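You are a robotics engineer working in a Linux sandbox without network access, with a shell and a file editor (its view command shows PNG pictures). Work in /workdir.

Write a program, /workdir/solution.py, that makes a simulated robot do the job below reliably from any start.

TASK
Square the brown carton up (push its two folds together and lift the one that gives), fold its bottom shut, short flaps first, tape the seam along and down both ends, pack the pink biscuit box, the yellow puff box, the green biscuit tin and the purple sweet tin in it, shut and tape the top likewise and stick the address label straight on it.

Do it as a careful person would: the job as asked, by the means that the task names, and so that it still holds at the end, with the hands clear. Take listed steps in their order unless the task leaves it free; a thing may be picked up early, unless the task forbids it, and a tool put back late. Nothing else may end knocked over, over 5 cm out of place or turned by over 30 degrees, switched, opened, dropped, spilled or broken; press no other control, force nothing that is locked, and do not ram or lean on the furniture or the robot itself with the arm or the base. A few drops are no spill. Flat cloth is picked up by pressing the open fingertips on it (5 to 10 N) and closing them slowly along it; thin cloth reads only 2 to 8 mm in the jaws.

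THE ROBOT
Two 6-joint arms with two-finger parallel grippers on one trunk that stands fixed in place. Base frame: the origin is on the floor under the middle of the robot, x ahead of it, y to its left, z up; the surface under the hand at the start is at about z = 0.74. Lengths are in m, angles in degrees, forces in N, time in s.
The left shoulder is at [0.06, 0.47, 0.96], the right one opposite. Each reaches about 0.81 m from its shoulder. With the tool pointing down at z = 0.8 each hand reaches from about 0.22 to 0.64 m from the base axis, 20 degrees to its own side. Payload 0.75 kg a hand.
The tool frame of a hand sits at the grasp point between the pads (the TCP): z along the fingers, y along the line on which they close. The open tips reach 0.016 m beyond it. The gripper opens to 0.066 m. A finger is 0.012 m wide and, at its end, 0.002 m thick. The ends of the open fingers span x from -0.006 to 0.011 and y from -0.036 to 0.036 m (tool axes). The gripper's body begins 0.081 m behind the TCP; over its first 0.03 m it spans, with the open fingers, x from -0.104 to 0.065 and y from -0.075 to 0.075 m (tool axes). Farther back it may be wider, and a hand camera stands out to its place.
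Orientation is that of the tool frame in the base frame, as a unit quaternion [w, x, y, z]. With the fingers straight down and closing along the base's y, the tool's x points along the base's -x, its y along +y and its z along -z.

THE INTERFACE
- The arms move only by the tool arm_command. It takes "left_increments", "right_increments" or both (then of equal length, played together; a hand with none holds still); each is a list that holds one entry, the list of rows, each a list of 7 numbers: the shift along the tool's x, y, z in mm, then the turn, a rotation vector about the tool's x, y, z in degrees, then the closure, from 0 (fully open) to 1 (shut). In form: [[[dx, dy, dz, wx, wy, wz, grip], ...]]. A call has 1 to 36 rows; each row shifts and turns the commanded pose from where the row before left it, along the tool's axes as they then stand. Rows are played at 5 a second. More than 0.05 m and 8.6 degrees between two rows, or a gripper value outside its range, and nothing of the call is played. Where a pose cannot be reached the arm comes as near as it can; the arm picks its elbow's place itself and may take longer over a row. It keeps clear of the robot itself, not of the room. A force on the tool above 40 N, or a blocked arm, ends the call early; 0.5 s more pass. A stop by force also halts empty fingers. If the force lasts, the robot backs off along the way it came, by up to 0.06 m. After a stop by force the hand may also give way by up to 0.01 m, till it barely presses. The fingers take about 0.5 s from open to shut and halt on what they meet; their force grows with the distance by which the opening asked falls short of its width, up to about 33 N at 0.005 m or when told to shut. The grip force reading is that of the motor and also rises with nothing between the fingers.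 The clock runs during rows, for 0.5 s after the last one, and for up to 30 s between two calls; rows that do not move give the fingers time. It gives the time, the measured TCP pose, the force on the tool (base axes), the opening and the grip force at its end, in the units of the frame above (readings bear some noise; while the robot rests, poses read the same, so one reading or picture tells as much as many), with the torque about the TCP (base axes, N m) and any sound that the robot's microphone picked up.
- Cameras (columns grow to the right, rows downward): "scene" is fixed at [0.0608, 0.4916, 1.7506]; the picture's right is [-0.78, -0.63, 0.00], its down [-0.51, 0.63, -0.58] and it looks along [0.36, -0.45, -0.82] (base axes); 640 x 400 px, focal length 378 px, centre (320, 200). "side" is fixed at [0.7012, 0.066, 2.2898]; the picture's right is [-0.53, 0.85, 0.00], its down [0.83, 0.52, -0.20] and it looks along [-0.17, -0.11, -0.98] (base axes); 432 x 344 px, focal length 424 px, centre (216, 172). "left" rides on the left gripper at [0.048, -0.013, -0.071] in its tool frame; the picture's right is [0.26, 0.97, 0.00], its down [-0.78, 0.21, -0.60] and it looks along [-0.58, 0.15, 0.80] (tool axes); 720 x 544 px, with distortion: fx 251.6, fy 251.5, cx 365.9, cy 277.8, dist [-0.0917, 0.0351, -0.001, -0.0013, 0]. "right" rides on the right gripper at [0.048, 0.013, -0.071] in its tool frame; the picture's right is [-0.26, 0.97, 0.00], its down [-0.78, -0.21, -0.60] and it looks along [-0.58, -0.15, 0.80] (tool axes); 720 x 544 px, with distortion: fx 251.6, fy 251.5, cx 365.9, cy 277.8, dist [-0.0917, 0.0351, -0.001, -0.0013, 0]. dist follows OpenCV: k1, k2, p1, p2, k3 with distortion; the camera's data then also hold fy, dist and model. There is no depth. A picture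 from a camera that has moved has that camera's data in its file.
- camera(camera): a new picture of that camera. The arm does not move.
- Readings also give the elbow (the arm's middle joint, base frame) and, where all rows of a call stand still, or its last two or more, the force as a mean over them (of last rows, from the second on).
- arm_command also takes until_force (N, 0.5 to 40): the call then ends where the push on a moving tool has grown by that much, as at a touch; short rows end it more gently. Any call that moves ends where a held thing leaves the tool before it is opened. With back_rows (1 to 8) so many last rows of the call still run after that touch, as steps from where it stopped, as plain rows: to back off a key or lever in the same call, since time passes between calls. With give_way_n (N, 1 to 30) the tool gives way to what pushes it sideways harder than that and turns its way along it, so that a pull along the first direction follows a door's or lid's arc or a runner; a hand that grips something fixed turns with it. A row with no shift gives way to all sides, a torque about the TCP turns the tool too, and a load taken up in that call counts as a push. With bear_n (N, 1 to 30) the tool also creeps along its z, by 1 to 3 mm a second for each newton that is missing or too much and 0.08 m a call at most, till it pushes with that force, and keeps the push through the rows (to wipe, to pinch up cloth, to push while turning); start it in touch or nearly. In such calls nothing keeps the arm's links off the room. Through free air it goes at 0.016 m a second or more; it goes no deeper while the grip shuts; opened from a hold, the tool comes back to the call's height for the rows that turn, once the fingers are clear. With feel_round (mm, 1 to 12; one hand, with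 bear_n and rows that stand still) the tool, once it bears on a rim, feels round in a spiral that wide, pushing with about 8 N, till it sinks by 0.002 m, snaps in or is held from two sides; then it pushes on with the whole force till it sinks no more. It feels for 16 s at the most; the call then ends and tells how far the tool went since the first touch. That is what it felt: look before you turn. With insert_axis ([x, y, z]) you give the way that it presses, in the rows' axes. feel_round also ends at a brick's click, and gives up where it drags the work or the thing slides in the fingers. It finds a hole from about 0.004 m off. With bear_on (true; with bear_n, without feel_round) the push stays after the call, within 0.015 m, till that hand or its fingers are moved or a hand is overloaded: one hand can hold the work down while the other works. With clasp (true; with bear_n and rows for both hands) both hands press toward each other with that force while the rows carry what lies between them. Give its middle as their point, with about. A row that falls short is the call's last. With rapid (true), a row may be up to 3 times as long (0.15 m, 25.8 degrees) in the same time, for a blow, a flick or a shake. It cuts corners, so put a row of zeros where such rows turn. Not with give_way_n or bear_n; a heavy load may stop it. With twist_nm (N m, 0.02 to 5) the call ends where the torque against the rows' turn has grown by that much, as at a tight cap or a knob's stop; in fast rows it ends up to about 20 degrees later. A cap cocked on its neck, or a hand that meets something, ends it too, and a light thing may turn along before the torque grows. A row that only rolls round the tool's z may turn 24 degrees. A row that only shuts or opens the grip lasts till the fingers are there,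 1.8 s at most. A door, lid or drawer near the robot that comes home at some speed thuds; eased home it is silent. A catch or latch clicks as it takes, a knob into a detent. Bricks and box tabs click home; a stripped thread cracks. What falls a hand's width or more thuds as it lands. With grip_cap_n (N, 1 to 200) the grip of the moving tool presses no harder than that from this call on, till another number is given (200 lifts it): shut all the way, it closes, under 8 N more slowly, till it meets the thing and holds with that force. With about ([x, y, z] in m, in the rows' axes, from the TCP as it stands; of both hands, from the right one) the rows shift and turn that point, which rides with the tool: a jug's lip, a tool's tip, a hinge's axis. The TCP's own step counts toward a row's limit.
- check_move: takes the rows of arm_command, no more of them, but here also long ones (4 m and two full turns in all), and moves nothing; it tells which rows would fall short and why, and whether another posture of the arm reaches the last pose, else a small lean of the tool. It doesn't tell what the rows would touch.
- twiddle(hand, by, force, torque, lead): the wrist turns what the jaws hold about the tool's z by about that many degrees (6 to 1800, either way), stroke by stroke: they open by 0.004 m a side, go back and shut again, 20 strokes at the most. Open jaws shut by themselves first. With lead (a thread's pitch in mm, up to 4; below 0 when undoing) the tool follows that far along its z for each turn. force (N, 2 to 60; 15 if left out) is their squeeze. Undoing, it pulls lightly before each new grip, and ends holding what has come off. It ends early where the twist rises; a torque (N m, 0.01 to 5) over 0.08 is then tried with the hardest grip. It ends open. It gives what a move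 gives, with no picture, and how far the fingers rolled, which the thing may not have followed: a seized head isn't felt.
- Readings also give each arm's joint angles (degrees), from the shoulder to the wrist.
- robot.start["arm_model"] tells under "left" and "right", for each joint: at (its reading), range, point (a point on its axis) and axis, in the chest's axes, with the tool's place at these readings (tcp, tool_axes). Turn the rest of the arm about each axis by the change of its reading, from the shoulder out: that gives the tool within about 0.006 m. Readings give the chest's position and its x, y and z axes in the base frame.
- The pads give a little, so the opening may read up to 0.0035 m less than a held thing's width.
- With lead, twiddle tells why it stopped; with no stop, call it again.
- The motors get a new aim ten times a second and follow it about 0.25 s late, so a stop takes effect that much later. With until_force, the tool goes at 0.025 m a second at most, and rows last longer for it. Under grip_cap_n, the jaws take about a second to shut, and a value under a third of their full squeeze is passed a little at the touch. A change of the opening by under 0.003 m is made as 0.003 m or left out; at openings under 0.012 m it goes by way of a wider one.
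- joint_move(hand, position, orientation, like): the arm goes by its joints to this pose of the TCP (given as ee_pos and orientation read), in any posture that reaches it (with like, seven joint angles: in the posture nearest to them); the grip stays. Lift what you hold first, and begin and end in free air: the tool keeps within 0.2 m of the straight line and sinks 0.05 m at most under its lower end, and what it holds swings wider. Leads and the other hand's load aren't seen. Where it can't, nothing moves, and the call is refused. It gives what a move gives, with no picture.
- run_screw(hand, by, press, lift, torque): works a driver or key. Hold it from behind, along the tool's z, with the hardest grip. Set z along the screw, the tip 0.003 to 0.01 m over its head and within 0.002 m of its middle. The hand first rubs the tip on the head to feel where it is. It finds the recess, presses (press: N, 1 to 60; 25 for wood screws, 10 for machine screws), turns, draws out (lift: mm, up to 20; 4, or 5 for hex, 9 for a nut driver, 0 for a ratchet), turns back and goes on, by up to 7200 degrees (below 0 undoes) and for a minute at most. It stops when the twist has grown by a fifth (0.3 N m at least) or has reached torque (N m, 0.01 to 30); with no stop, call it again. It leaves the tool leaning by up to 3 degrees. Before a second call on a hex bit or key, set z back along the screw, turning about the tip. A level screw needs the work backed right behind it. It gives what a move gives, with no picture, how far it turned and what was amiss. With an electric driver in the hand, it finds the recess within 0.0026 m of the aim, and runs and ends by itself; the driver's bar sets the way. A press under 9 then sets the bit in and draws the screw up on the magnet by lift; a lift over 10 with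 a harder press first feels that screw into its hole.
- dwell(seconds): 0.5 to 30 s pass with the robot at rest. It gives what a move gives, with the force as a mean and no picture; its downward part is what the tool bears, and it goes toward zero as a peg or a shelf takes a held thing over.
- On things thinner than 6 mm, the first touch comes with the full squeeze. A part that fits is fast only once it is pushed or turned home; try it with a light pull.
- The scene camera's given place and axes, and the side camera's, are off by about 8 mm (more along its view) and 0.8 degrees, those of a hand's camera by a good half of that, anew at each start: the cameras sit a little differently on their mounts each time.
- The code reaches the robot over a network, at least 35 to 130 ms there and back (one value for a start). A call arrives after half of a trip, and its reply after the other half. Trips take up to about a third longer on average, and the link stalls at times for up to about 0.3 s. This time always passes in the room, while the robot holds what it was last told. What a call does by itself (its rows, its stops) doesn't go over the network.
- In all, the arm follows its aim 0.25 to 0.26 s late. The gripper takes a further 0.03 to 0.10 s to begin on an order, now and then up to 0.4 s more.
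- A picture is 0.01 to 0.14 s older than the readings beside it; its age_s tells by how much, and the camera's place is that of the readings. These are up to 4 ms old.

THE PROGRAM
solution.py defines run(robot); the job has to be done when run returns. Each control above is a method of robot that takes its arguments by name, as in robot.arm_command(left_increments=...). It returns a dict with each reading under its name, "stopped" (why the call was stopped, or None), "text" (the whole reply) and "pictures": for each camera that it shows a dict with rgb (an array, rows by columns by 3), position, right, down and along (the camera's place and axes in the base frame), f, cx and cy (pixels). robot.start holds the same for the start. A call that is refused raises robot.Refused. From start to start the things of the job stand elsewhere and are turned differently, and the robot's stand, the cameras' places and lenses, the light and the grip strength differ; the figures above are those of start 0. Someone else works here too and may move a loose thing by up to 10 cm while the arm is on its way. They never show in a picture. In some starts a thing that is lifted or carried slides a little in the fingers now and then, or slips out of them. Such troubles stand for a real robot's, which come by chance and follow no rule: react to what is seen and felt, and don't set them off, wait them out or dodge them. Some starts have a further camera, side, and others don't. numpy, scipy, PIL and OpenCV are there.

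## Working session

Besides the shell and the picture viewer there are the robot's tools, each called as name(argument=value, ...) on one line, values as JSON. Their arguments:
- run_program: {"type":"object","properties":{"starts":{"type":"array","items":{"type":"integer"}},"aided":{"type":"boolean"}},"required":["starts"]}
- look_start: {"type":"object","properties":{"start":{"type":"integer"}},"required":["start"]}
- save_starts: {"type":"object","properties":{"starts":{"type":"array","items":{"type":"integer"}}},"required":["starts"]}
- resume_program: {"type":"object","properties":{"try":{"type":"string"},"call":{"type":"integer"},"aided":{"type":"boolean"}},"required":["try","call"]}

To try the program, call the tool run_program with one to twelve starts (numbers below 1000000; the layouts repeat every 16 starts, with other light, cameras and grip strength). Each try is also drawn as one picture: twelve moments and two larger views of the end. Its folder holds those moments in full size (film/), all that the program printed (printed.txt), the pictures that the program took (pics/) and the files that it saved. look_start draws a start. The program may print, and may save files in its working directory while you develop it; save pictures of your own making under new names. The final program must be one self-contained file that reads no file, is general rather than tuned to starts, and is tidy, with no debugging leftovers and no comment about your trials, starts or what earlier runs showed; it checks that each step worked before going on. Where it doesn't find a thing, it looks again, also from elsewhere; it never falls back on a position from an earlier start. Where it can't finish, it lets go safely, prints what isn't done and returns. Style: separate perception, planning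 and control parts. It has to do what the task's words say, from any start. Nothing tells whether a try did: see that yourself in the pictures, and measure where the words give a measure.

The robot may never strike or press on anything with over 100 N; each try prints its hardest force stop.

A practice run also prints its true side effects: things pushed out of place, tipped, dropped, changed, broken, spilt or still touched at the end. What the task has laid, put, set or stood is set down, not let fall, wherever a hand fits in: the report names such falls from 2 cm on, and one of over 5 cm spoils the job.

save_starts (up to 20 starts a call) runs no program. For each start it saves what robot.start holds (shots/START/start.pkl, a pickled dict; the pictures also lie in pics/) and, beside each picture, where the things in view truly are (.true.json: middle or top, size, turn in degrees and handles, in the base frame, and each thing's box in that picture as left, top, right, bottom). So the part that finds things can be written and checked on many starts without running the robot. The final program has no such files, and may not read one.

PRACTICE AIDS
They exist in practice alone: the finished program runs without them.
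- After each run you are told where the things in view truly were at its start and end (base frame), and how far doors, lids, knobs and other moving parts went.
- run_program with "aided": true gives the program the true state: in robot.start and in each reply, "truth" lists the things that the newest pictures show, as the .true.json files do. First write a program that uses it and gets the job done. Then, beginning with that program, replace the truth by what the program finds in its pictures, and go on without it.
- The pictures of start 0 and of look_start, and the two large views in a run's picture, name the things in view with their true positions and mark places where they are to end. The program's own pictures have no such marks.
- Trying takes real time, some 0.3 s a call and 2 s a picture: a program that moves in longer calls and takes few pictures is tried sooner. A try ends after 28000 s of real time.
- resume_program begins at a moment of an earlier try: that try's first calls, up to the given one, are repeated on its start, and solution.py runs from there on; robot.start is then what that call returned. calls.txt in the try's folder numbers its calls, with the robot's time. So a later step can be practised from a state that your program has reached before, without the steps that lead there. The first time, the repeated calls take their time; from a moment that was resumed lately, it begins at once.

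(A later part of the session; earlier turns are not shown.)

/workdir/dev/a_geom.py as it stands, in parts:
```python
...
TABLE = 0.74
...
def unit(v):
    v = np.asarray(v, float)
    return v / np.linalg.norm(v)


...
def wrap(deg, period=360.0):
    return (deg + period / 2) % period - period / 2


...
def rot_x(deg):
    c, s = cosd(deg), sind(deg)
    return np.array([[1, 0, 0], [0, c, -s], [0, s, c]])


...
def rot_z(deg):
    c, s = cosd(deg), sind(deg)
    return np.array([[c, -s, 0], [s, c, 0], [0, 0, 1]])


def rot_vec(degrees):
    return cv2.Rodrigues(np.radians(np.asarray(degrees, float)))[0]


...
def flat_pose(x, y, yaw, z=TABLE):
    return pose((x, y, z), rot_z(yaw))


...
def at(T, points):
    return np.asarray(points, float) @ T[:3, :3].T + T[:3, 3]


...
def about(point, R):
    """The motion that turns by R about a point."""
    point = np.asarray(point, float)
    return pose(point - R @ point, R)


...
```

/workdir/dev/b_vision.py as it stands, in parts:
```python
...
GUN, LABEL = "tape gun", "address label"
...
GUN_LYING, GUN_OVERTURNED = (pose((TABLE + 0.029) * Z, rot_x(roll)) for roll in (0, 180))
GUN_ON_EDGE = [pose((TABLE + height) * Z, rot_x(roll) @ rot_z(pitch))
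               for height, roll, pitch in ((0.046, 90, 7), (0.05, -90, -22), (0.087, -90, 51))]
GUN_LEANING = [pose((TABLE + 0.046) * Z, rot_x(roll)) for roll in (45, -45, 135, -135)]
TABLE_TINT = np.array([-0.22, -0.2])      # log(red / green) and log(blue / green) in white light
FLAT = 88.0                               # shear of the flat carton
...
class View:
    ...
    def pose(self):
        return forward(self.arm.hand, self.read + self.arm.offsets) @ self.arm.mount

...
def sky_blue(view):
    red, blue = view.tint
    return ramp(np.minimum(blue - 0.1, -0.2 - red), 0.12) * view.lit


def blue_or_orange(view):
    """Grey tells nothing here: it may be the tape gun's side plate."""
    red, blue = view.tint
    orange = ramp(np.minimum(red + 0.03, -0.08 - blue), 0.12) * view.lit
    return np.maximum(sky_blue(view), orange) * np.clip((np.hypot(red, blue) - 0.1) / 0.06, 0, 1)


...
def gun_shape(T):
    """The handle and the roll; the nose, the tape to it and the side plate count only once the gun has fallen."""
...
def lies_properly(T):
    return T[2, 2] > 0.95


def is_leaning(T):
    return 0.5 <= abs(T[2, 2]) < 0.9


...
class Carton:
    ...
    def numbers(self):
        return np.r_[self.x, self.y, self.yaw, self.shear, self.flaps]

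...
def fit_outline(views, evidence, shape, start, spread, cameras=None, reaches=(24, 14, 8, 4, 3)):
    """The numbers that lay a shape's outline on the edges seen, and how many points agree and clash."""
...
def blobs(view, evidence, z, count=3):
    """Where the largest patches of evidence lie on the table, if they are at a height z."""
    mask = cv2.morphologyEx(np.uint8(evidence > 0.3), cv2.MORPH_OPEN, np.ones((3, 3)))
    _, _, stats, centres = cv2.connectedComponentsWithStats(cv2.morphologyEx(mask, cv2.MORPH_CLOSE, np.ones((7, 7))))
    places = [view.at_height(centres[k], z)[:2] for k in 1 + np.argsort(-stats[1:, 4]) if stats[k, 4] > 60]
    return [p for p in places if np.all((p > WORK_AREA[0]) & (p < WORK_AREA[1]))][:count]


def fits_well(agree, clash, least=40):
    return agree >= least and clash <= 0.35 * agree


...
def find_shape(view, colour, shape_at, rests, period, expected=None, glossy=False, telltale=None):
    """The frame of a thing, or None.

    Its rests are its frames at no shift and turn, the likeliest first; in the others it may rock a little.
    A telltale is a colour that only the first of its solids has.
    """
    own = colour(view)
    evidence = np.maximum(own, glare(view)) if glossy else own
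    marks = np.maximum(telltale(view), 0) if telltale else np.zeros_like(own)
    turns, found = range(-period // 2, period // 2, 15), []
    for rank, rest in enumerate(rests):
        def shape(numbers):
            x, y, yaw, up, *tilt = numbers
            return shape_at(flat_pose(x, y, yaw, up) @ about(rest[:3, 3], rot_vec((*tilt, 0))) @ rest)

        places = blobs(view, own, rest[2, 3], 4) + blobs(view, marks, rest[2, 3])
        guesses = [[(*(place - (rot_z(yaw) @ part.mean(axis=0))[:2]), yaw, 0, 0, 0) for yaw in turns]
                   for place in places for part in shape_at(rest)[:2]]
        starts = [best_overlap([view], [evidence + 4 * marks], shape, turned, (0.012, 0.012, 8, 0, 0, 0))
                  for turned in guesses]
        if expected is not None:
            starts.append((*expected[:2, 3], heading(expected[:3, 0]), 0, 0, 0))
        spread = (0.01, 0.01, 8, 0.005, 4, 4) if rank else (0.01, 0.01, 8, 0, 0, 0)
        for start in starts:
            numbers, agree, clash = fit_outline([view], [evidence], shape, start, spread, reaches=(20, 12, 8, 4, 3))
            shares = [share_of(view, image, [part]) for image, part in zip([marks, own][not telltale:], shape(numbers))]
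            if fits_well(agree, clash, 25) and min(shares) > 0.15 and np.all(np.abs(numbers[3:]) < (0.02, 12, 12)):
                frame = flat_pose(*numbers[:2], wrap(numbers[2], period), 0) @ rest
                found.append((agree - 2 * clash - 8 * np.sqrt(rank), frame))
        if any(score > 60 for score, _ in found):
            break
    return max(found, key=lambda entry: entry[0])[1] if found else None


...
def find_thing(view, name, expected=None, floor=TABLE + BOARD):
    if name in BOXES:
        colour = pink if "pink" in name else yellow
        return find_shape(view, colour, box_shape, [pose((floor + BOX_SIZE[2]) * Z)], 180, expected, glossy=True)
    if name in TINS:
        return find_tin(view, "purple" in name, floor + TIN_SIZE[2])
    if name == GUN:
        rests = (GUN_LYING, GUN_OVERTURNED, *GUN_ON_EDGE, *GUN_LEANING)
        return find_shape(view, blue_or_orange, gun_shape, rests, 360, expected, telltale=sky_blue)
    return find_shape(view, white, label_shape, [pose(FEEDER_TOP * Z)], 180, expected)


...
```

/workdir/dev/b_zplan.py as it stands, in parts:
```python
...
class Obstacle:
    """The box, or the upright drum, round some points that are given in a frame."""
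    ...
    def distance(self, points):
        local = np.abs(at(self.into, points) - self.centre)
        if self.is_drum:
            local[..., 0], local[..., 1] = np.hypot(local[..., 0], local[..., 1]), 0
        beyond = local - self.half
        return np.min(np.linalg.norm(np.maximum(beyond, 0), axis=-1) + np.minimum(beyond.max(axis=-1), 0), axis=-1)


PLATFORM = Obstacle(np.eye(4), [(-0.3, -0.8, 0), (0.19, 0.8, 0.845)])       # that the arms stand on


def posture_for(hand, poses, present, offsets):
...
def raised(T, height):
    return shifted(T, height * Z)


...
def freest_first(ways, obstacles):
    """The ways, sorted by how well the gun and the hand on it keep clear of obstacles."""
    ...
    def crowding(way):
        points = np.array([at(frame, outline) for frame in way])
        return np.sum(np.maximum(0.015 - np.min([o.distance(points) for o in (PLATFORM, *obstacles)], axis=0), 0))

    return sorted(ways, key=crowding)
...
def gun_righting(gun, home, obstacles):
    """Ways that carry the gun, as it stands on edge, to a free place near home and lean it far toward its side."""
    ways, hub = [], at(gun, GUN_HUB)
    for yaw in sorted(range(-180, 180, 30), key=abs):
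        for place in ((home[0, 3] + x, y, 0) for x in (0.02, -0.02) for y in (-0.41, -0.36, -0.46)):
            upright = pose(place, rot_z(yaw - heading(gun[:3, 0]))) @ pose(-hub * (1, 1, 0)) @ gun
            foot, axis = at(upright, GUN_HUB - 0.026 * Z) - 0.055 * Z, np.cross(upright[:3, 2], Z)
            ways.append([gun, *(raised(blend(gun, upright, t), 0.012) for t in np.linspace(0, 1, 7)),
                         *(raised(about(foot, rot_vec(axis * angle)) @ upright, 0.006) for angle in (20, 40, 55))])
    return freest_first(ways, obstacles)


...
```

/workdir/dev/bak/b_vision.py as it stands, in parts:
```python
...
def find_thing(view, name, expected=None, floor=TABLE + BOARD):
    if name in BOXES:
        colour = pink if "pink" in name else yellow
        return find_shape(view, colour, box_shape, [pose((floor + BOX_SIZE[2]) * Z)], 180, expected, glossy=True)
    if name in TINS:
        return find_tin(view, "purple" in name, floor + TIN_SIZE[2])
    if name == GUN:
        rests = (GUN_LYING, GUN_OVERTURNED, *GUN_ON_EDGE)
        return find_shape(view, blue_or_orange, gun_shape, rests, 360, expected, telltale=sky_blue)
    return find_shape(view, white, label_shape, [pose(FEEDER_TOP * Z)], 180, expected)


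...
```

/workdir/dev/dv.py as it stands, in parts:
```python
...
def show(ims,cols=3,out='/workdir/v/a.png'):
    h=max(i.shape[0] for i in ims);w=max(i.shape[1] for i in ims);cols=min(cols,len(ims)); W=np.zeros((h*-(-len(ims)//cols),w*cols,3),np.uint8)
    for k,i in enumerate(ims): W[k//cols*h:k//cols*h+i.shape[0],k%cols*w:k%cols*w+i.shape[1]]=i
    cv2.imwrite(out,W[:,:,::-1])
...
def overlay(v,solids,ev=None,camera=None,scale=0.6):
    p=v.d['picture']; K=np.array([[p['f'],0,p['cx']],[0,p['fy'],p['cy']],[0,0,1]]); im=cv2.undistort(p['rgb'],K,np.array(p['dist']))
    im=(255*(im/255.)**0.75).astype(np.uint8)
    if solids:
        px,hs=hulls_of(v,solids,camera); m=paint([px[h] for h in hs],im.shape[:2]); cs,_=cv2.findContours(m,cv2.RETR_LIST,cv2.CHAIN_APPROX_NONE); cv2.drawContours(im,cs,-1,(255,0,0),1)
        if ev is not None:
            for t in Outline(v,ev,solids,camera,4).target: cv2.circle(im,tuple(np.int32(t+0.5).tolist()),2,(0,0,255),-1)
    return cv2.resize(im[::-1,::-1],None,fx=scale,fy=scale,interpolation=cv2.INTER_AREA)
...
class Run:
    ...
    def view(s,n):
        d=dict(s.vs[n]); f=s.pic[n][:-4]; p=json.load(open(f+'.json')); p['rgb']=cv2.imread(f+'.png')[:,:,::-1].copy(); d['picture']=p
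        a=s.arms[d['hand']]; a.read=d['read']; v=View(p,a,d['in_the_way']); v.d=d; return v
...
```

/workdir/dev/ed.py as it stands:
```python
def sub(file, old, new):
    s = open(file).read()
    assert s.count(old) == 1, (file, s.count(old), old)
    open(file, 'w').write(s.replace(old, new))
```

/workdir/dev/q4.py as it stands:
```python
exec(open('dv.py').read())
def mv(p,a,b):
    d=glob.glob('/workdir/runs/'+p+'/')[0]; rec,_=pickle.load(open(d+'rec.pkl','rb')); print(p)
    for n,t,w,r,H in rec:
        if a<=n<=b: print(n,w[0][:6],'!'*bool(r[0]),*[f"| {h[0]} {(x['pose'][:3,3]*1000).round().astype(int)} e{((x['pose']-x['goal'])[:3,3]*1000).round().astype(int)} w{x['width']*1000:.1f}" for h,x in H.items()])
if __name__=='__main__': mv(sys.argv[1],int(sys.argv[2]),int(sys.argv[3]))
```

```bash
cd /workdir/dev; for r in 129 130 131; do W=150 ./lg $r | sed -n '/DROP/,$p' | grep -v " l p \|let_go\|> park\|snap"; done
```

```text
 245 DROP r p [ 0.443 -0.399 0.937] err [-0.2 1.8 -0.5] F [1.1, 0.5, -1.5] w 0.0217
 TROUBLE 246 dropped [('take_gun', 1730), ('move', 1310), ('play', 1254), ('slipping', 2224)]
 246 r p [ 0.443 -0.401 0.937] err [ 0.2 0.2 -0.5] F [1.0, 0.0, 0.3] w 0.0657
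true [0.357, -0.37, 0.827] yaw 166.0 tilt 90
 > tidy_gun call 256 t=400
 thing 259 tape gun None true [0.357, -0.37, 0.827] yaw 166.0 tilt 90
 thing 262 tape gun None true [0.357, -0.37, 0.827] yaw 166.0 tilt 90
 thing 265 tape gun (([ 0.355, -0.369, 0.827]), 167, [-1, 0]) true [0.357, -0.37, 0.827] yaw 166.0 tilt 90
 > lead_gun call 265 t=413
 thing 276 tape gun (([ 0.331, -0.571, 0.769]), 37, [0, 1]) true [0.327, -0.573, 0.769] yaw 37.0 tilt 0
 > lead_gun call 276 t=448
 thing 286 tape gun (([ 0.365, -0.379, 0.769]), 9, [0, 1]) true [0.36, -0.379, 0.769] yaw 9.0 tilt 0
true [0.36, -0.379, 0.769] yaw 9.0 tilt 0
end 288 474.0 mid [ 0.396 -0.038 0.864] yaw 57.0 tilt 90 bbf~53 fbf=53 lbf~97 lw~87 rbf=99 
 251 DROP r p [ 0.556 -0.435 1.036] err [ 1.1 -0.8 -6.6] F [0.5, -0.3, -8.2] w 0.0218
 ! 252 356.9 heard: thud
 TROUBLE 252 dropped [('take_gun', 1732), ('move', 1310), ('play', 1254), ('slipping', 2224)]
 252 r p [ 0.557 -0.436 1.042] err [ 2.1 -2.3 -0. ] F [1.3, -0.2, -2.2] w 0.0657
true [0.554, -0.568, 0.767] yaw 119.0 tilt 174
 > tidy_gun call 262 t=372
 thing 265 tape gun None true [0.554, -0.568, 0.767] yaw 119.0 tilt 174
 thing 268 tape gun (([ 0.548, -0.569, 0.769]), 117, [0, -1]) true [0.554, -0.568, 0.767] yaw 119.0 tilt 174
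 thing 271 tape gun (([ 0.55 , -0.569, 0.769]), 118, [0, -1]) true [0.554, -0.568, 0.767] yaw 119.0 tilt 174
 > lead_gun call 271 t=383
 thing 282 tape gun (([ 0.424, -0.347, 0.769]), 9, [0, -1]) true [0.426, -0.344, 0.767] yaw 9.0 tilt 174
 > lead_gun call 282 t=412
 thing 292 tape gun (([ 0.469, -0.412, 0.827]), 41, [-1, 0]) true [0.472, -0.411, 0.827] yaw 40.0 tilt 90
 > lead_gun call 292 t=436
 thing 305 tape gun None true [0.501, -0.408, 0.794] yaw 174.0 tilt 22
 thing 308 tape gun None true [0.501, -0.408, 0.794] yaw 174.0 tilt 22
 thing 311 tape gun None true [0.501, -0.408, 0.794] yaw 174.0 tilt 22
 thing 314 tape gun None true [0.501, -0.408, 0.794] yaw 174.0 tilt 22
 thing 317 tape gun None true [0.501, -0.408, 0.794] yaw 174.0 tilt 22
 thing 320 tape gun None true [0.501, -0.408, 0.794] yaw 174.0 tilt 22
 thing 323 tape gun (([ 0.498, -0.414, 0.786]), -179, [-1, 1]) true [0.501, -0.408, 0.794] yaw 174.0 tilt 22
 thing 326 tape gun (([ 0.496, -0.409, 0.786]), 179, [1, 1]) true [0.501, -0.408, 0.794] yaw 174.0 tilt 22
 > lead_gun call 326 t=511
 ! 329 522.0 stopped in row 4 (right hand): the force on the tool passed its limit at 54 N (the readings are from after the stop)
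 TROUBLE 329 stopped in row 4 (right hand): the force on the tool passed its limit at 54 N (the readings are from after the stop)
 329 r p [ 0.571 -0.374 0.839] err [0. 0. 0.] F [-7.9, -2.7, 0.5] w 0.0581
 > tidy_gun call 340 t=539
 thing 343 tape gun (([ 0.496, -0.409, 0.786]), 178, [1, 1]) true [0.501, -0.408, 0.794] yaw 174.0 tilt 22
 > lead_gun call 343 t=541
 ! 346 552.6 stopped in row 5 (right hand): the force on the tool passed its limit at 55 N (the readings are from after the stop)
 TROUBLE 346 stopped in row 5 (right hand): the force on the tool passed its limit at 55 N (the readings are from after the stop)
 346 r p [ 0.571 -0.376 0.838] err [0. 0. 0.] F [-5.8, -2.7, 1.5] w 0.0581
 > tidy_gun call 357 t=569
 thing 360 tape gun (([ 0.496, -0.409, 0.786]), 178, [1, 1]) true [0.501, -0.408, 0.794] yaw 174.0 tilt 22
 > lead_gun call 360 t=571
 ! 363 583.3 stopped in row 4 (right hand): the force on the tool passed its limit at 50 N (the readings are from after the stop)
 TROUBLE 363 stopped in row 4 (right hand): the force on the tool passed its limit at 50 N (the readings are from after the stop)
 363 r p [ 0.569 -0.377 0.837] err [0. 0. 0.] F [-2.4, -1.0, 4.4] w 0.0583
true [0.501, -0.408, 0.794] yaw 174.0 tilt 22
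end 376 600.6 mid [ 0.406 -0.016 0.864] yaw 60.0 tilt 90 bbf=53 fbf=53 lbf=97 lw=87 rbf=96 
 256 DROP r p [ 0.563 -0.382 1.102] err [-1.7 2.3 -3.7] F [-5.1, 1.2, -4.5] w 0.0219
 ! 257 363.2 heard: thud
 TROUBLE 257 dropped [('run_tape', 1814), ('approach', 1343), ('travel', 1321), ('follow_routes', 1339)]
 257 r p [ 0.566 -0.385 1.104] err [ 1.2 -0.7 -2.5] F [-2.9, 0.3, -0.7] w 0.0655
true [0.609, -0.427, 0.857] yaw 117.0 tilt 90
 > tidy_gun call 267 t=379
 thing 270 tape gun None true [0.609, -0.427, 0.857] yaw 117.0 tilt 90
 thing 273 tape gun None true [0.609, -0.427, 0.857] yaw 117.0 tilt 90
 thing 276 tape gun None true [0.609, -0.427, 0.857] yaw 117.0 tilt 90
 thing 279 tape gun None true [0.609, -0.427, 0.857] yaw 117.0 tilt 90
 thing 282 tape gun None true [0.609, -0.427, 0.857] yaw 117.0 tilt 90
 thing 285 tape gun None true [0.609, -0.427, 0.857] yaw 117.0 tilt 90
 thing 288 tape gun None true [0.609, -0.427, 0.857] yaw 117.0 tilt 90
 thing 291 tape gun None true [0.609, -0.427, 0.857] yaw 117.0 tilt 90
 thing 294 tape gun None true [0.609, -0.427, 0.857] yaw 117.0 tilt 90
 thing 297 tape gun None true [0.609, -0.427, 0.857] yaw 117.0 tilt 90
 TROUBLE 297 the tape gun is not seen [('tidy_gun', 1755), ('see_thing', 1487)]
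 297 r p [ 0.485 -0.413 1.008] err [-0.8 0.8 0.4] F [1.6, 0.9, 2.5] w 0.0655
 > tidy_gun call 306 t=439
 thing 309 tape gun None true [0.609, -0.427, 0.857] yaw 117.0 tilt 90
 thing 312 tape gun None true [0.609, -0.427, 0.857] yaw 117.0 tilt 90
 thing 315 tape gun None true [0.609, -0.427, 0.857] yaw 117.0 tilt 90
 thing 318 tape gun None true [0.609, -0.427, 0.857] yaw 117.0 tilt 90
 thing 321 tape gun None true [0.609, -0.427, 0.857] yaw 117.0 tilt 90
 thing 324 tape gun None true [0.609, -0.427, 0.857] yaw 117.0 tilt 90
 thing 327 tape gun None true [0.609, -0.427, 0.857] yaw 117.0 tilt 90
 thing 330 tape gun None true [0.609, -0.427, 0.857] yaw 117.0 tilt 90
 thing 333 tape gun None true [0.609, -0.427, 0.857] yaw 117.0 tilt 90
 thing 336 tape gun None true [0.609, -0.427, 0.857] yaw 117.0 tilt 90
 TROUBLE 336 the tape gun is not seen [('tidy_gun', 1755), ('see_thing', 1487)]
 336 r p [ 0.486 -0.413 1.007] err [ 0.7 0.7 -0.3] F [0.1, 1.0, 2.6] w 0.0655
 > tidy_gun call 345 t=499
 thing 348 tape gun None true [0.609, -0.427, 0.857] yaw 117.0 tilt 90
 thing 351 tape gun None true [0.609, -0.427, 0.857] yaw 117.0 tilt 90
 thing 354 tape gun None true [0.609, -0.427, 0.857] yaw 117.0 tilt 90
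 thing 357 tape gun None true [0.609, -0.427, 0.857] yaw 117.0 tilt 90
 thing 360 tape gun None true [0.609, -0.427, 0.857] yaw 117.0 tilt 90
 thing 363 tape gun None true [0.609, -0.427, 0.857] yaw 117.0 tilt 90
 thing 366 tape gun None true [0.609, -0.427, 0.857] yaw 117.0 tilt 90
 thing 369 tape gun None true [0.609, -0.427, 0.857] yaw 117.0 tilt 90
 thing 372 tape gun None true [0.609, -0.427, 0.857] yaw 117.0 tilt 90
 thing 375 tape gun None true [0.609, -0.427, 0.857] yaw 117.0 tilt 90
 TROUBLE 375 the tape gun is not seen [('tidy_gun', 1755), ('see_thing', 1487)]
 375 r p [ 0.486 -0.414 1.005] err [-0.1 -0.3 -2.6] F [-0.4, 0.5, 2.7] w 0.0655
true [0.609, -0.427, 0.857] yaw 117.0 tilt 90
end 386 560.8 mid [ 0.404 -0.039 0.864] yaw 56.0 tilt 90 bbf=53 fbf=53 lbf=95 lw=87 rbf~95 
```

```bash
cd /workdir/dev; rm -f /workdir/v/a.png; cat > q29.py <<'E'
exec(open('dv.py').read())
ims=[]
for p,ns in (('130',(292,305,326)),('131',(270,273,276))):
    R=Run(p)
    for n in ns: ims.append(overlay(R.view(n),None,None,None,0.7))
show(ims,3)
E
python3 q29.py; python3 q4.py 130_start218 292 304
```

```text
130_start218
293 lead_g  | r [ 515 -370  923] e[ 1  1 -1] w66.1
294 lead_g  | r [ 514 -370  880] e[1 1 1] w66.1
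295 lead_g  | r [ 500 -384  847] e[ 7  5 15] w66.1
296 lead_g  | r [ 515 -370  877] e[ 1  1 -2] w66.1
297 lead_g  | r [ 497 -391  830] e[ 1  1 -2] w66.1
298 lead_g  | r [ 497 -391  830] e[ 1  1 -2] w55.6
299 lead_g  | r [ 437 -422  838] e[ 0  2 -6] w55.1
300 lead_g  | r [ 462 -373  815] e[-3  2 -4] w55.1
301 lead_g  | r [ 462 -372  814] e[-3  3 -5] w66.1
302 lead_g  | r [ 457 -288  906] e[ 1 -1 -3] w66.1
303 look  | r [ 486 -408  990] e[ 3 -1 -1] w66.1
304 look  | r [ 486 -407  990] e[ 3  0 -1] w66.1
```

View /workdir/v/a.png

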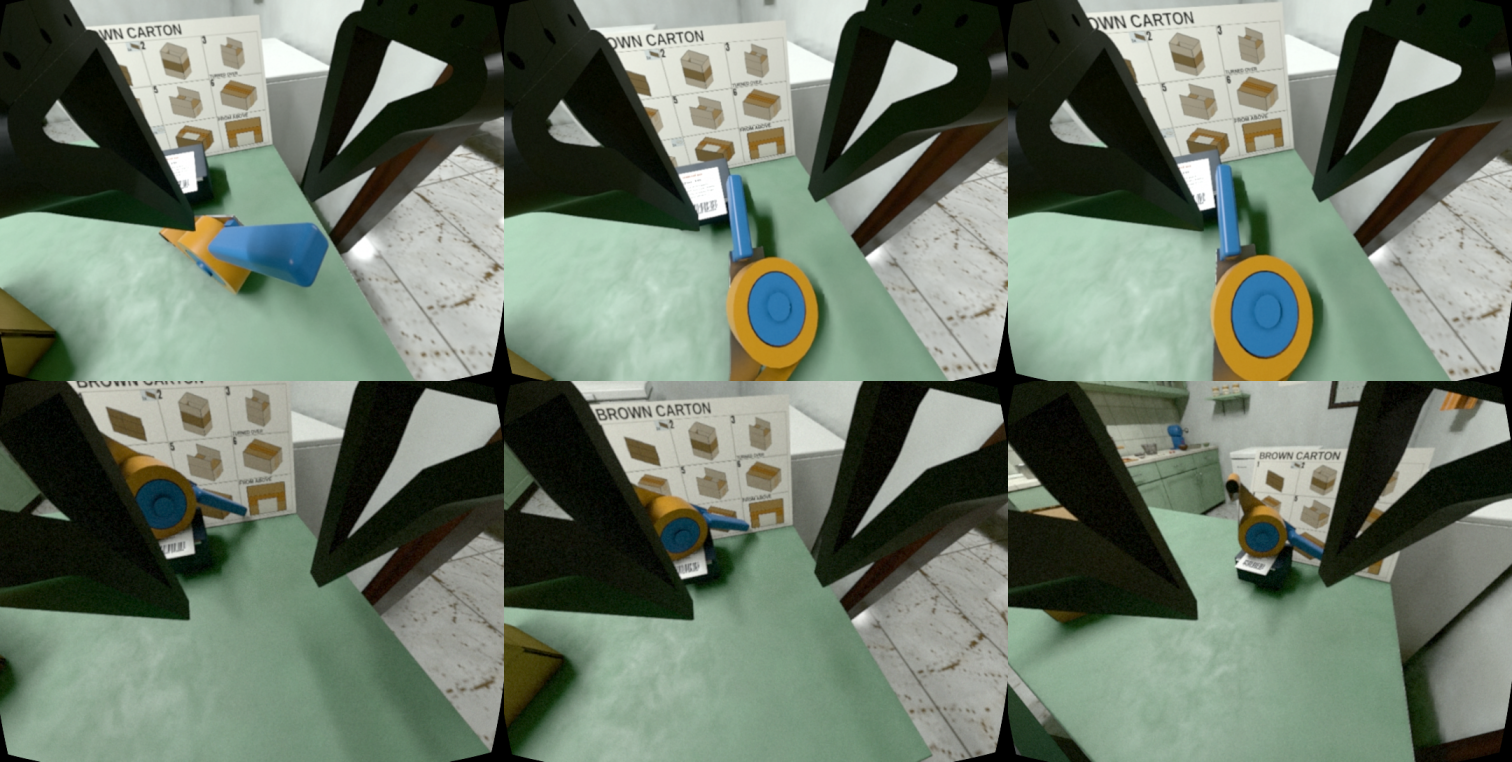

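```bash
cd /workdir/dev; cat q23.py; sed -n '/^def fit_outline/,/^def find_carton/p' b_vision.py | head -75; sed -n '/^def blobs/,/Its rests are/p' b_vision.py; grep -n "find_shape" *.py | grep -v "^q\|^x\|^e\|^t"
```

```text
exec(open('dv.py').read())
import time
from collections import Counter
sets=pickle.load(open('gunset.pkl','rb')); mode=sys.argv[1]; runs={}; res=Counter(); t0=time.time(); out=[]
sel=[s for i,s in enumerate(sets) if (s[2] if mode=='f' else (not s[2] and i%3==0))]
if mode=='f':  # thin out repeats
    seen=Counter(); keep=[]
    for s in sel:
        seen[s[0]]+=1
        if (seen[s[0]]<=14 or s[0].startswith('123')) and s[0][:3] not in ('115','120'): keep.append(s)
    sel=keep
for d,n,fallen,t,c in sel:
    R=runs.get(d) or runs.setdefault(d,Run(d)); v=R.view(n)
    if c is not None and len(sys.argv)>2: v.in_the_way=[*v.in_the_way,*Carton(c[0],*c[1][:4],c[1][4:]).solids()]
    T=find_thing(v,GUN)
    if t is None and fallen:
        G=flat_pose(0.383,-0.366,-71,0)@GUN_OVERTURNED if n<520 else flat_pose(0.427,-0.351,8,0)@GUN_OVERTURNED if n<530 else flat_pose(0.40,-0.478,41,0)@GUN_ON_EDGE[1]
        t=dict(centre=G[:3,3],handles=[at(G,(-0.094,-0.018,0))],tilt=np.degrees(np.arccos(G[2,2])),yaw=0)
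    if T is None: r='none'
    elif t is None: r='?'
    else: r='ok' if np.linalg.norm(T[:3,3]-t['centre'])<0.025 and np.linalg.norm(at(T,(-0.094,-0.018,0))-t['handles'][0])<0.035 and abs(np.degrees(np.arccos(np.clip(T[2,2],-1,1)))-t['tilt'])<22 else 'WRONG'
    res[r]+=1; out.append((d,n,r,T,t))
    if r=='WRONG' or (r=='?' and fallen): print(d[:3],n,r,T[:3,3],round(heading(T[:3,0])),T[2,1:3].round(1),t and (t['centre'],t['yaw'],t['tilt']))
print(res,(time.time()-t0)/len(sel)); print('none:',[(d[:3],n) for d,n,r,_,_ in out if r=='none']); pickle.dump(out,open(f'gunout_{mode}.pkl','wb'))
if mode=='n': e=np.array([[*((T[:2,3]-t['centre'][:2])*1000),wrap(heading(T[:3,0])-t['yaw'])] for _,_,r,T,t in out if r=='ok']); print(e.mean(0),e.std(0))
def fit_outline(views, evidence, shape, start, spread, cameras=None, reaches=(24, 14, 8, 4, 3)):
    """The numbers that lay a shape's outline on the edges seen, and how many points agree and clash."""
    start, spread = np.asarray(start, float), np.asarray(spread, float)
    free = np.flatnonzero(spread)
    fixed_cameras = [view.pose for view in views]
    cameras = cameras or (lambda numbers: fixed_cameras)

    def numbers_of(steps):
        return start + np.bincount(free, steps * spread[free], len(start))

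    def outlines_of(numbers, reach):
        return [Outline(view, image, shape(numbers), camera, reach)
                for view, image, camera in zip(views, evidence, cameras(numbers))]

    def misses(steps):
        numbers = numbers_of(steps)
        corners = np.vstack(shape(numbers))
        return np.concatenate([outline.misses(view.project(corners, camera))
                               for outline, view, camera in zip(outlines, views, cameras(numbers))])

    steps = np.zeros(len(free))
    for reach in reaches:
        outlines, noise = outlines_of(numbers_of(steps), reach), max(1.0, reach / 5)
        for _ in range(3):
            miss = misses(steps)
            slope = np.array([misses(steps + 0.01 * e) - miss for e in np.eye(len(free))]) / 0.01
            weighted = slope / (noise ** 2 + miss ** 2) / 8
            steps = steps - np.linalg.solve(weighted @ slope.T + np.eye(len(free)), weighted @ miss + steps)
    outlines = outlines_of(numbers_of(steps), 4)
    return numbers_of(steps), sum(o.agree for o in outlines), sum(o.clash for o in outlines)


def best_overlap(views, evidence, shape, candidates, steps):
    """The best of some candidates by how much of the evidence they cover, improved by a pattern search."""
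    small = [cv2.resize(image, None, fx=0.25, fy=0.25, interpolation=cv2.INTER_AREA) for image in evidence]
    cameras = [view.pose for view in views]

    def overlap(numbers):
        solids, total = shape(numbers), 0.0
        for view, image, camera in zip(views, small, cameras):
            pixels, hulls = hulls_of(view, solids, camera)
            total += float(np.vdot(image, paint([pixels[h] - 1.5 for h in hulls], image.shape, 0.25)))
        return total

    score, best = max(((overlap(c), np.asarray(c, float)) for c in candidates), key=lambda pair: pair[0])
    for scale in (1.0, 0.5, 0.25):
        for _ in range(12):
            before = score
            for step in (sign * scale * row for row in np.diag(steps) if row.any() for sign in (1, -1)):
                trial = overlap(best + step)
                if trial > score:
                    score, best = trial, best + step
            if score == before:
                break
    return best


def blobs(view, evidence, z, count=3):
    """Where the largest patches of evidence lie on the table, if they are at a height z."""
    mask = cv2.morphologyEx(np.uint8(evidence > 0.3), cv2.MORPH_OPEN, np.ones((3, 3)))
    _, _, stats, centres = cv2.connectedComponentsWithStats(cv2.morphologyEx(mask, cv2.MORPH_CLOSE, np.ones((7, 7))))
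    places = [view.at_height(centres[k], z)[:2] for k in 1 + np.argsort(-stats[1:, 4]) if stats[k, 4] > 60]
    return [p for p in places if np.all((p > WORK_AREA[0]) & (p < WORK_AREA[1]))][:count]


def fits_well(agree, clash, least=40):
    return agree >= least and clash <= 0.35 * agree


def calibrate(views):
    """Find both arms' joint offsets and camera mounts from views of the flat carton, and return that carton."""
    arms = list(dict.fromkeys(view.arm for view in views))
    for arm in arms:
        learn_camera(arm, [view for view in views if view.arm is arm])
    evidence = [brown(view) for view in views]
def blobs(view, evidence, z, count=3):
    """Where the largest patches of evidence lie on the table, if they are at a height z."""
    mask = cv2.morphologyEx(np.uint8(evidence > 0.3), cv2.MORPH_OPEN, np.ones((3, 3)))
    _, _, stats, centres = cv2.connectedComponentsWithStats(cv2.morphologyEx(mask, cv2.MORPH_CLOSE, np.ones((7, 7))))
    places = [view.at_height(centres[k], z)[:2] for k in 1 + np.argsort(-stats[1:, 4]) if stats[k, 4] > 60]
    return [p for p in places if np.all((p > WORK_AREA[0]) & (p < WORK_AREA[1]))][:count]


def fits_well(agree, clash, least=40):
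    return agree >= least and clash <= 0.35 * agree


def calibrate(views):
    """Find both arms' joint offsets and camera mounts from views of the flat carton, and return that carton."""
    arms = list(dict.fromkeys(view.arm for view in views))
    for arm in arms:
        learn_camera(arm, [view for view in views if view.arm is arm])
    evidence = [brown(view) for view in views]
    flat = Carton("lying", 0, 0, 0, FLAT)

    def shape(numbers):
        return flat.like(numbers).solids()

    def cameras(numbers):
        errors = dict(zip(arms, numbers[8:].reshape(-1, 12)))
        mounts = {arm: camera_mount(arm.hand) @ small_pose(errors[arm][6:]) for arm in arms}
        return [forward(v.arm.hand, v.read + errors[v.arm][:6]) @ mounts[v.arm] for v in views]

    places = [p for view, image in zip(views, evidence) for p in blobs(view, image, TABLE, 1)]
    if not places:
        return None
    candidates = [(*np.median(places, axis=0), yaw, *flat.numbers[3:]) for yaw in range(-90, 90, 15)]
    rough = best_overlap(views, evidence, shape, candidates, (0.02, 0.02, 6, 0, 0, 0, 0, 0))
    spread = np.r_[0.04, 0.04, 8, np.zeros(5), np.tile(CALIBRATION_SPREAD, len(arms))]
    numbers, agree, clash = fit_outline(views, evidence, shape, np.r_[rough, np.zeros(12 * len(arms))], spread, cameras,
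                                        reaches=(50, 36, 24, 14, 8, 6, 4, 3))
    if not fits_well(agree, 2 * clash, 30 * len(views)):
        return None
    for arm, errors in zip(arms, numbers[8:].reshape(-1, 12)):
        arm.offsets, arm.mount = errors[:6], camera_mount(arm.hand) @ small_pose(errors[6:])
    return flat.like(numbers)


def find_carton(views, guesses, spread):
    """The carton as the first guess, or one that fits the views clearly better, adjusted within a spread; or None."""
    evidence, found = [brown(view) for view in views], []
    for guess in guesses:
        def shape(numbers):
            return guess.like(numbers).solids()

        shifts = [np.r_[x, y, np.zeros(6)] for x in (0, -0.06, 0.06) for y in (0, -0.06, 0.06)]
        steps = np.r_[0.016, 0.016, 6, spread[0] / 2, np.zeros(4)]
        rough = best_overlap(views, evidence, shape, guess.numbers + np.array(shifts), steps)
        for start in (guess.numbers, rough):
            numbers, agree, clash = fit_outline(views, evidence, shape, start, np.r_[0.03, 0.03, 10, spread])
            found.append((agree - clash + 25 * (guess is guesses[0]), agree, clash, guess.like(numbers)))
    _, agree, clash, carton = max(found, key=lambda entry: entry[0])
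    return carton if fits_well(agree, clash, 50 * len(views)) else None


def find_shape(view, colour, shape_at, rests, period, expected=None, glossy=False, telltale=None):
    """The frame of a thing, or None.

    Its rests are its frames at no shift and turn, the likeliest first; in the others it may rock a little.
b_vision.py:402:def find_shape(view, colour, shape_at, rests, period, expected=None, glossy=False, telltale=None):
b_vision.py:468:        return find_shape(view, colour, box_shape, [pose((floor + BOX_SIZE[2]) * Z)], 180, expected, glossy=True)
b_vision.py:473:        return find_shape(view, blue_or_orange, gun_shape, rests, 360, expected, telltale=sky_blue)
b_vision.py:474:    return find_shape(view, white, label_shape, [pose(FEEDER_TOP * Z)], 180, expected)
d_job.py:657:            stuck = find_shape(view, white, label_shape, [pose((rim[2, 3] + 0.002) * Z)], 180)
dry2.py:53:    g.update(find_hanging_label=lambda *a:None,calibrate=lambda v:flat,find_carton=lambda v,gs,sp:gs[0],find_thing=lambda v,n,*a,**k:W[n],tape_cover=lambda *a:np.ones(5),find_shape=lambda *a:job.carton.rim@flat_pose(0,0,90,0))
```

```bash
cd /workdir/dev; mkdir -p bak2; cp a_geom.py b_vision.py b_zplan.py c_control.py d_job.py z_run.py bak2/; cat > /tmp/e.py <<'E'
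from ed import sub
sub('b_vision.py','''GUN_LEANING = [pose((TABLE + 0.046) * Z, rot_x(roll)) for roll in (45, -45, 135, -135)]
''','''GUN_PROPPED = [pose((TABLE + height) * Z, rot_x(roll) @ rot_z(pitch)) for height, roll, pitch in (
    *((0.046, roll, 0) for roll in (45, -45, 135, -135)), *((0.09, roll, 0) for roll in (20, 90, 160)),
    (0.11, -90, -30), (0.13, -90, 30))]
''')
sub('b_vision.py','''def find_shape(view, colour, shape_at, rests, period, expected=None, glossy=False, telltale=None):
    """The frame of a thing, or None.

    Its rests are its frames at no shift and turn, the likeliest first; in the others it may rock a little.
''','''def find_shape(view, colour, shape_at, rests, period, expected=None, glossy=False, telltale=None, props=()):
    """The frame of a thing, or None.

    Its rests are its frames at no shift and turn, the likeliest first; in the others it may rock a little.
    Its props are frames from which it may be far off in height and tilt.
''')
sub('b_vision.py','''    for rank, rest in enumerate(rests):
        def shape(numbers):
            x, y, yaw, up, *tilt = numbers
            return shape_at(flat_pose(x, y, yaw, up) @ about(rest[:3, 3], rot_vec((*tilt, 0))) @ rest)

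''','''    for rank, rest in enumerate([*rests, *props]):
        solids, slack = shape_at(rest), 4 if rank >= len(rests) else min(rank, 1)

        def moved(x, y, yaw, up=0, roll=0, pitch=0):
            return flat_pose(x, y, yaw, up) @ about(rest[:3, 3], rot_vec((roll, pitch, 0)))

        def shape(numbers):
            motion = moved(*numbers)
            return [at(motion, solid) for solid in solids]

''')
sub('b_vision.py','''                   for place in places for part in shape_at(rest)[:2]]''','''                   for place in places for part in solids[:2]]''')
sub('b_vision.py','''        spread = (0.01, 0.01, 8, 0.005, 4, 4) if rank else (0.01, 0.01, 8, 0, 0, 0)
''','''        spread = np.r_[0.01 + 0.002 * slack, 0.01 + 0.002 * slack, 8, np.multiply(slack, (0.005, 4, 4))]
''')
sub('b_vision.py','''            if fits_well(agree, clash, 25) and min(shares) > 0.15 and np.all(np.abs(numbers[3:]) < (0.02, 12, 12)):
                frame = flat_pose(*numbers[:2], wrap(numbers[2], period), 0) @ rest
                found.append((agree - 2 * clash - 8 * np.sqrt(rank), frame))
''','''            possible = np.all(np.abs(numbers[3:]) <= 3.3 * spread[3:]) and np.min(np.vstack(shape(numbers))[:, 2]) > TABLE - 0.025
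            if fits_well(agree, clash, 25 + 15 * (slack > 1)) and min(shares) > 0.15 and possible:
                frame = moved(*numbers[:2], wrap(numbers[2], period), *numbers[3:] * (slack > 1)) @ rest
                found.append((agree - 2 * clash - 8 * np.sqrt(rank), frame))
''')
sub('b_vision.py','''        rests = (GUN_LYING, GUN_OVERTURNED, *GUN_ON_EDGE, *GUN_LEANING)
        return find_shape(view, blue_or_orange, gun_shape, rests, 360, expected, telltale=sky_blue)''','''        rests = (GUN_LYING, GUN_OVERTURNED, *GUN_ON_EDGE)
        return find_shape(view, blue_or_orange, gun_shape, rests, 360, expected, telltale=sky_blue, props=GUN_PROPPED)''')
E
PYTHONPATH=. python3 /tmp/e.py; cat > q32.py <<'E'
exec(open('dv.py').read())
import time
for p,ns in (('128',(269,272,275,291,302)),('129',(259,262,265,276)),('130',(265,268,271,282,292,305,308,311,314,317,320,323,326)),('131',(270,273,276,279,282,285,288,291,294,297))):
    R=Run(p)
    for n in ns:
        v=R.view(n); t=v.d['truth']['blue tape gun']; t0=time.time(); T=find_thing(v,GUN)
        print(p,n,f'{time.time()-t0:.0f}s',None if T is None else (((T[:3,3]-t['centre'])*1000).round(),((at(T,(-0.094,-0.018,0))-t['handles'][0])*1000).round(),round(np.degrees(np.arccos(np.clip(T[2,2],-1,1)))),t['tilt']))
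E
python3 q32.py
```

```text
128 269 3s None
128 272 4s None
128 275 4s (array([-0.,  8.,  1.]), array([ 9., 19., -1.]), 90, 90)
128 291 6s (array([ 5., 11.,  1.]), array([ 8., 14., -1.]), 90, 90)
128 302 0s (array([8., 3., 0.]), array([5., 3., 0.]), 0, 0)
129 259 3s None
129 262 4s None
129 265 5s (array([-2.,  1.,  0.]), array([-6.,  2.,  3.]), 90, 90)
129 276 4s (array([4., 2., 0.]), array([4., 1., 0.]), 0, 0)
130 265 3s None
130 268 4s (array([-6., -1.,  2.]), array([-8., -3., 11.]), 180, 174)
130 271 5s (array([-4., -1.,  2.]), array([-4., -3., 11.]), 180, 174)
130 282 5s (array([-2., -3.,  2.]), array([-4., -3.,  8.]), 180, 174)
130 292 4s (array([-3., -1.,  0.]), array([0., 1., 3.]), 90, 90)
130 305 5s (array([-5., -4., -9.]), array([ -3.,  -1., -15.]), 21, 22)
130 308 6s (array([-6., -4., -5.]), array([ -3.,  -2., -13.]), 21, 22)
130 311 5s None
130 314 5s (array([-6., -5., -5.]), array([ -4.,  -5., -11.]), 21, 22)
130 317 5s (array([-4., -5., -6.]), array([ -1.,  -3., -16.]), 23, 22)
130 320 5s (array([-2., -6., -5.]), array([  1.,  -2., -14.]), 29, 22)
130 323 5s None
130 326 5s (array([ -4.,  -3., -12.]), array([ -0.,   2., -26.]), 21, 22)
131 270 3s None
131 273 4s None
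131 276 4s None
131 279 3s None
131 282 3s None
131 285 4s None
131 288 4s None
131 291 4s None
131 294 4s None
131 297 3s None
```

```bash
cd /workdir/dev; rm -f /workdir/v/a.png; cat > q33.py <<'E'
exec(open('dv.py').read())
R=Run('131'); ims=[]
for n in (270,276,279,282,285,294):
    v=R.view(n); t=v.d['truth']['blue tape gun']; c=np.array(t['centre']); d=unit(c-t['handles'][0]); pitch=-np.degrees(np.arcsin(d[2]))-10.8
    rest=pose(c*(0,0,1),rot_x(-90)@rot_z(pitch)); S=gun_shape(rest)
    def shape(k): return [at(flat_pose(*k[:3],k[3])@about(rest[:3,3],rot_vec((*k[4:],0))),s) for s in S]
    ev=blue_or_orange(v); k,a,cl=fit_outline([v],[ev],shape,(*c[:2],t['yaw'],0,0,0),(0.018,0.018,8,0.02,16,16),reaches=(20,12,8,4,3)); print(n,round(pitch),k,a,cl,np.vstack(shape(k))[:,2].min(),blobs(v,np.maximum(sky_blue(v),0),c[2]))
    ims.append(overlay(v,shape(k),ev,None,0.6))
show(ims,3)
E
python3 q33.py
```

```text
270 -35 [  0.609  -0.427 117.      0.      0.      0.   ] 0 14 0.7734923781614211 [array([ 0.597, -0.398]), array([ 0.601, -0.485])]
276 -35 [  0.61   -0.428 118.157   0.001   0.178  -0.587] 10 17 0.7735580985001217 [array([ 0.596, -0.395]), array([ 0.608, -0.488])]
279 -35 [  0.609  -0.427 117.      0.      0.      0.   ] 0 7 0.7734923781614211 []
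282 -35 [  0.609  -0.426 117.534   0.      0.069   2.938] 4 29 0.7805034464403633 [array([ 0.585, -0.405]), array([ 0.61 , -0.485])]
285 -35 [  0.609  -0.427 117.      0.      0.      0.   ] 0 24 0.7734923781614211 [array([ 0.59 , -0.405]), array([ 0.605, -0.485])]
294 -35 [  0.613  -0.427 116.233   0.     -1.419   0.258] 14 14 0.7739298033531847 [array([ 0.572, -0.385]), array([ 0.607, -0.516])]
```

View /workdir/v/a.png

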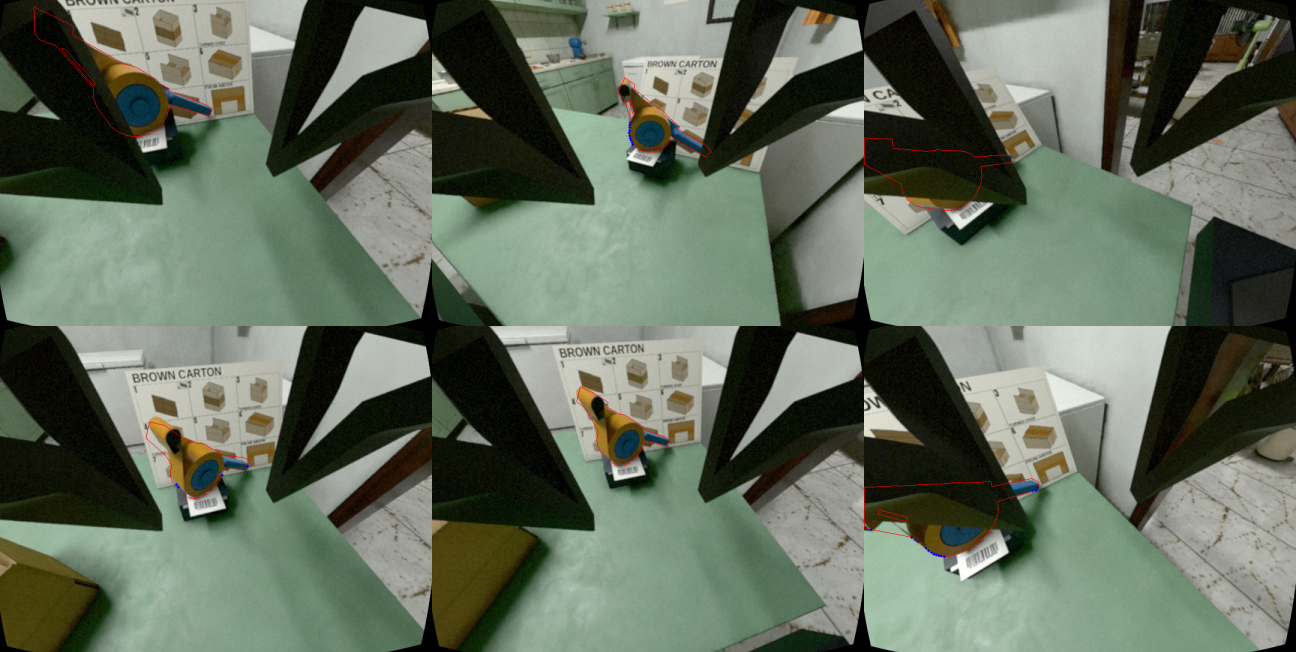

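```bash
cd /workdir/dev; cat > /tmp/e.py <<'E'
from ed import sub
sub('b_vision.py','''GUN_PROPPED = [pose((TABLE + height) * Z, rot_x(roll) @ rot_z(pitch)) for height, roll, pitch in (
    *((0.046, roll, 0) for roll in (45, -45, 135, -135)), *((0.09, roll, 0) for roll in (20, 90, 160)),
    (0.11, -90, -30), (0.13, -90, 30))]
''','''GUN_LEANING = [pose((TABLE + 0.055) * Z, rot_x(roll)) for roll in (35, -35, 145, -145)]
''')
sub('b_vision.py','''telltale=None, props=()):''','''telltale=None, leanings=()):''')
sub('b_vision.py','''    Its props are frames from which it may be far off in height and tilt.
''','''    Its leanings are such frames from which it may be far off in height and tilt, as it lies propped on something.
''')
sub('b_vision.py','''enumerate([*rests, *props]):
        solids, slack = shape_at(rest), 4 if rank >= len(rests) else min(rank, 1)
''','''enumerate([*rests, *leanings]):
        solids, propped = shape_at(rest), rank >= len(rests)
''')
sub('b_vision.py','''        spread = np.r_[0.01 + 0.002 * slack, 0.01 + 0.002 * slack, 8, np.multiply(slack, (0.005, 4, 4))]
''','''        spread = np.array((0.02, 0.02, 8, 0.02, 16, 16) if propped else (0.01, 0.01, 8, 0.005, 4, 4) if rank else
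                          (0.01, 0.01, 8, 0, 0, 0))
''')
sub('b_vision.py','''            possible = np.all(np.abs(numbers[3:]) <= 3.3 * spread[3:]) and np.min(np.vstack(shape(numbers))[:, 2]) > TABLE - 0.025
            if fits_well(agree, clash, 25 + 15 * (slack > 1)) and min(shares) > 0.15 and possible:
                frame = moved(*numbers[:2], wrap(numbers[2], period), *numbers[3:] * (slack > 1)) @ rest
''','''            frame = moved(*numbers[:2], wrap(numbers[2], period), *numbers[3:] * propped) @ rest
            possible = np.all(np.abs(numbers[3:]) <= 3.3 * spread[3:]) and is_leaning(frame) == propped
            if possible and fits_well(agree, clash, 40 if propped else 25) and min(shares) > 0.15:
''')
sub('b_vision.py','''        return find_shape(view, blue_or_orange, gun_shape, rests, 360, expected, telltale=sky_blue, props=GUN_PROPPED)''','''        return find_shape(view, blue_or_orange, gun_shape, rests, 360, expected, False, sky_blue, GUN_LEANING)''')
sub('b_vision.py','''    return T[2, 2] > 0.95
''','''    return T[2, 2] >= 0.98
''')
sub('b_vision.py','''0.5 <= abs(T[2, 2]) < 0.9''','''0.5 <= abs(T[2, 2]) < 0.98''')
sub('b_zplan.py','''       # that the arms stand on
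''','''       # that the arms stand on
BRINK = Obstacle(np.eye(4), [(0, -0.9, 0), (0.9, -0.55, TABLE + 0.06)])     # the table's right edge
''')
sub('b_zplan.py','''        return np.sum(np.maximum(0.015 - np.min([o.distance(points) for o in (PLATFORM, *obstacles)], axis=0), 0))
''','''        gaps = np.min([obstacle.distance(points) for obstacle in (PLATFORM, BRINK, *obstacles)], axis=0)
        return np.sum(np.maximum(0.015 - gaps, 0))
''')
sub('b_zplan.py','''                         *(raised(about(foot, rot_vec(axis * angle)) @ upright, 0.006) for angle in (20, 40, 55))])
    return freest_first(ways, obstacles)''','''                         *(raised(about(foot, rot_vec(axis * a)) @ upright, 0.006) for a in (20, 40, 55, 80, 90))])
    return [way[:-2] for way in freest_first(ways, obstacles)]''')
E
PYTHONPATH=. python3 /tmp/e.py; grep -n "lies_properly\|is_leaning" b_*.py d_job.py | cut -c1-150; sed -i "s/,('131',(270,273,276,279,282,285,288,291,294,297))//; s/(269,272,275,291,302)/(275,)/; s/(259,262,265,276)/(265,)/" q32.py; python3 q32.py; python3 q23.py f | tail -12
```

```text
b_vision.py:152:    if not lies_properly(T):
b_vision.py:160:def lies_properly(T):
b_vision.py:164:def is_leaning(T):
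b_vision.py:436:            possible = np.all(np.abs(numbers[3:]) <= 3.3 * spread[3:]) and is_leaning(frame) == propped
b_zplan.py:326:    past_plate = 0 if lies_properly(gun) else 0.03
d_job.py:347:            require(lies_properly(gun), "the tape gun does not lie on its proper side")
d_job.py:394:            elif is_leaning(gun) or not is_near(gun, place, 0.02, 10):
128 275 3s (array([ 2., 11.,  1.]), array([12., 24., -1.]), 90, 90)
129 265 3s (array([-2.,  1.,  0.]), array([-6.,  2.,  3.]), 90, 90)
130 265 2s None
130 268 3s (array([-6., -1.,  2.]), array([-8., -3., 11.]), 180, 174)
130 271 3s (array([-5., -1.,  2.]), array([-4., -3., 11.]), 180, 174)
130 282 3s (array([-2., -3.,  2.]), array([-4., -3.,  8.]), 180, 174)
130 292 3s (array([-3., -1.,  0.]), array([-0.,  1.,  3.]), 90, 90)
130 305 3s (array([-5., -4., -6.]), array([-4., -1., -9.]), 22, 22)
130 308 3s (array([-6., -3., -3.]), array([-4., -2., -9.]), 21, 22)
130 311 3s None
130 314 3s (array([-6., -5., -4.]), array([-4., -5., -9.]), 22, 22)
130 317 3s (array([-5., -4., -5.]), array([ -2.,  -2., -14.]), 22, 22)
130 320 3s (array([-6., -4., -2.]), array([-4., -1., -6.]), 26, 22)
130 323 3s None
130 326 4s (array([-5., -2., -4.]), array([-3., -1., -9.]), 19, 22)
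123 496 WRONG [ 0.386 -0.37   0.774] -69 [ 0.6 -0.8] (array([ 0.383, -0.366,  0.769]), 0, np.float64(180.0))
Counter({'ok': 59, 'none': 28, 'WRONG': 1}) 2.4827761216597124
none: [('112', 295), ('112', 298), ('112', 301), ('116', 348), ('116', 351), ('117', 265), ('119', 292), ('121', 292), ('121', 295), ('121', 301), ('121', 310), ('121', 313), ('122', 295), ('122', 298), ('123', 484), ('123', 487), ('123', 490), ('123', 525), ('123', 538), ('123', 541), ('123', 550), ('123', 556), ('123', 559), ('123', 571), ('123', 574), ('123', 583), ('123', 589), ('123', 592)]
```

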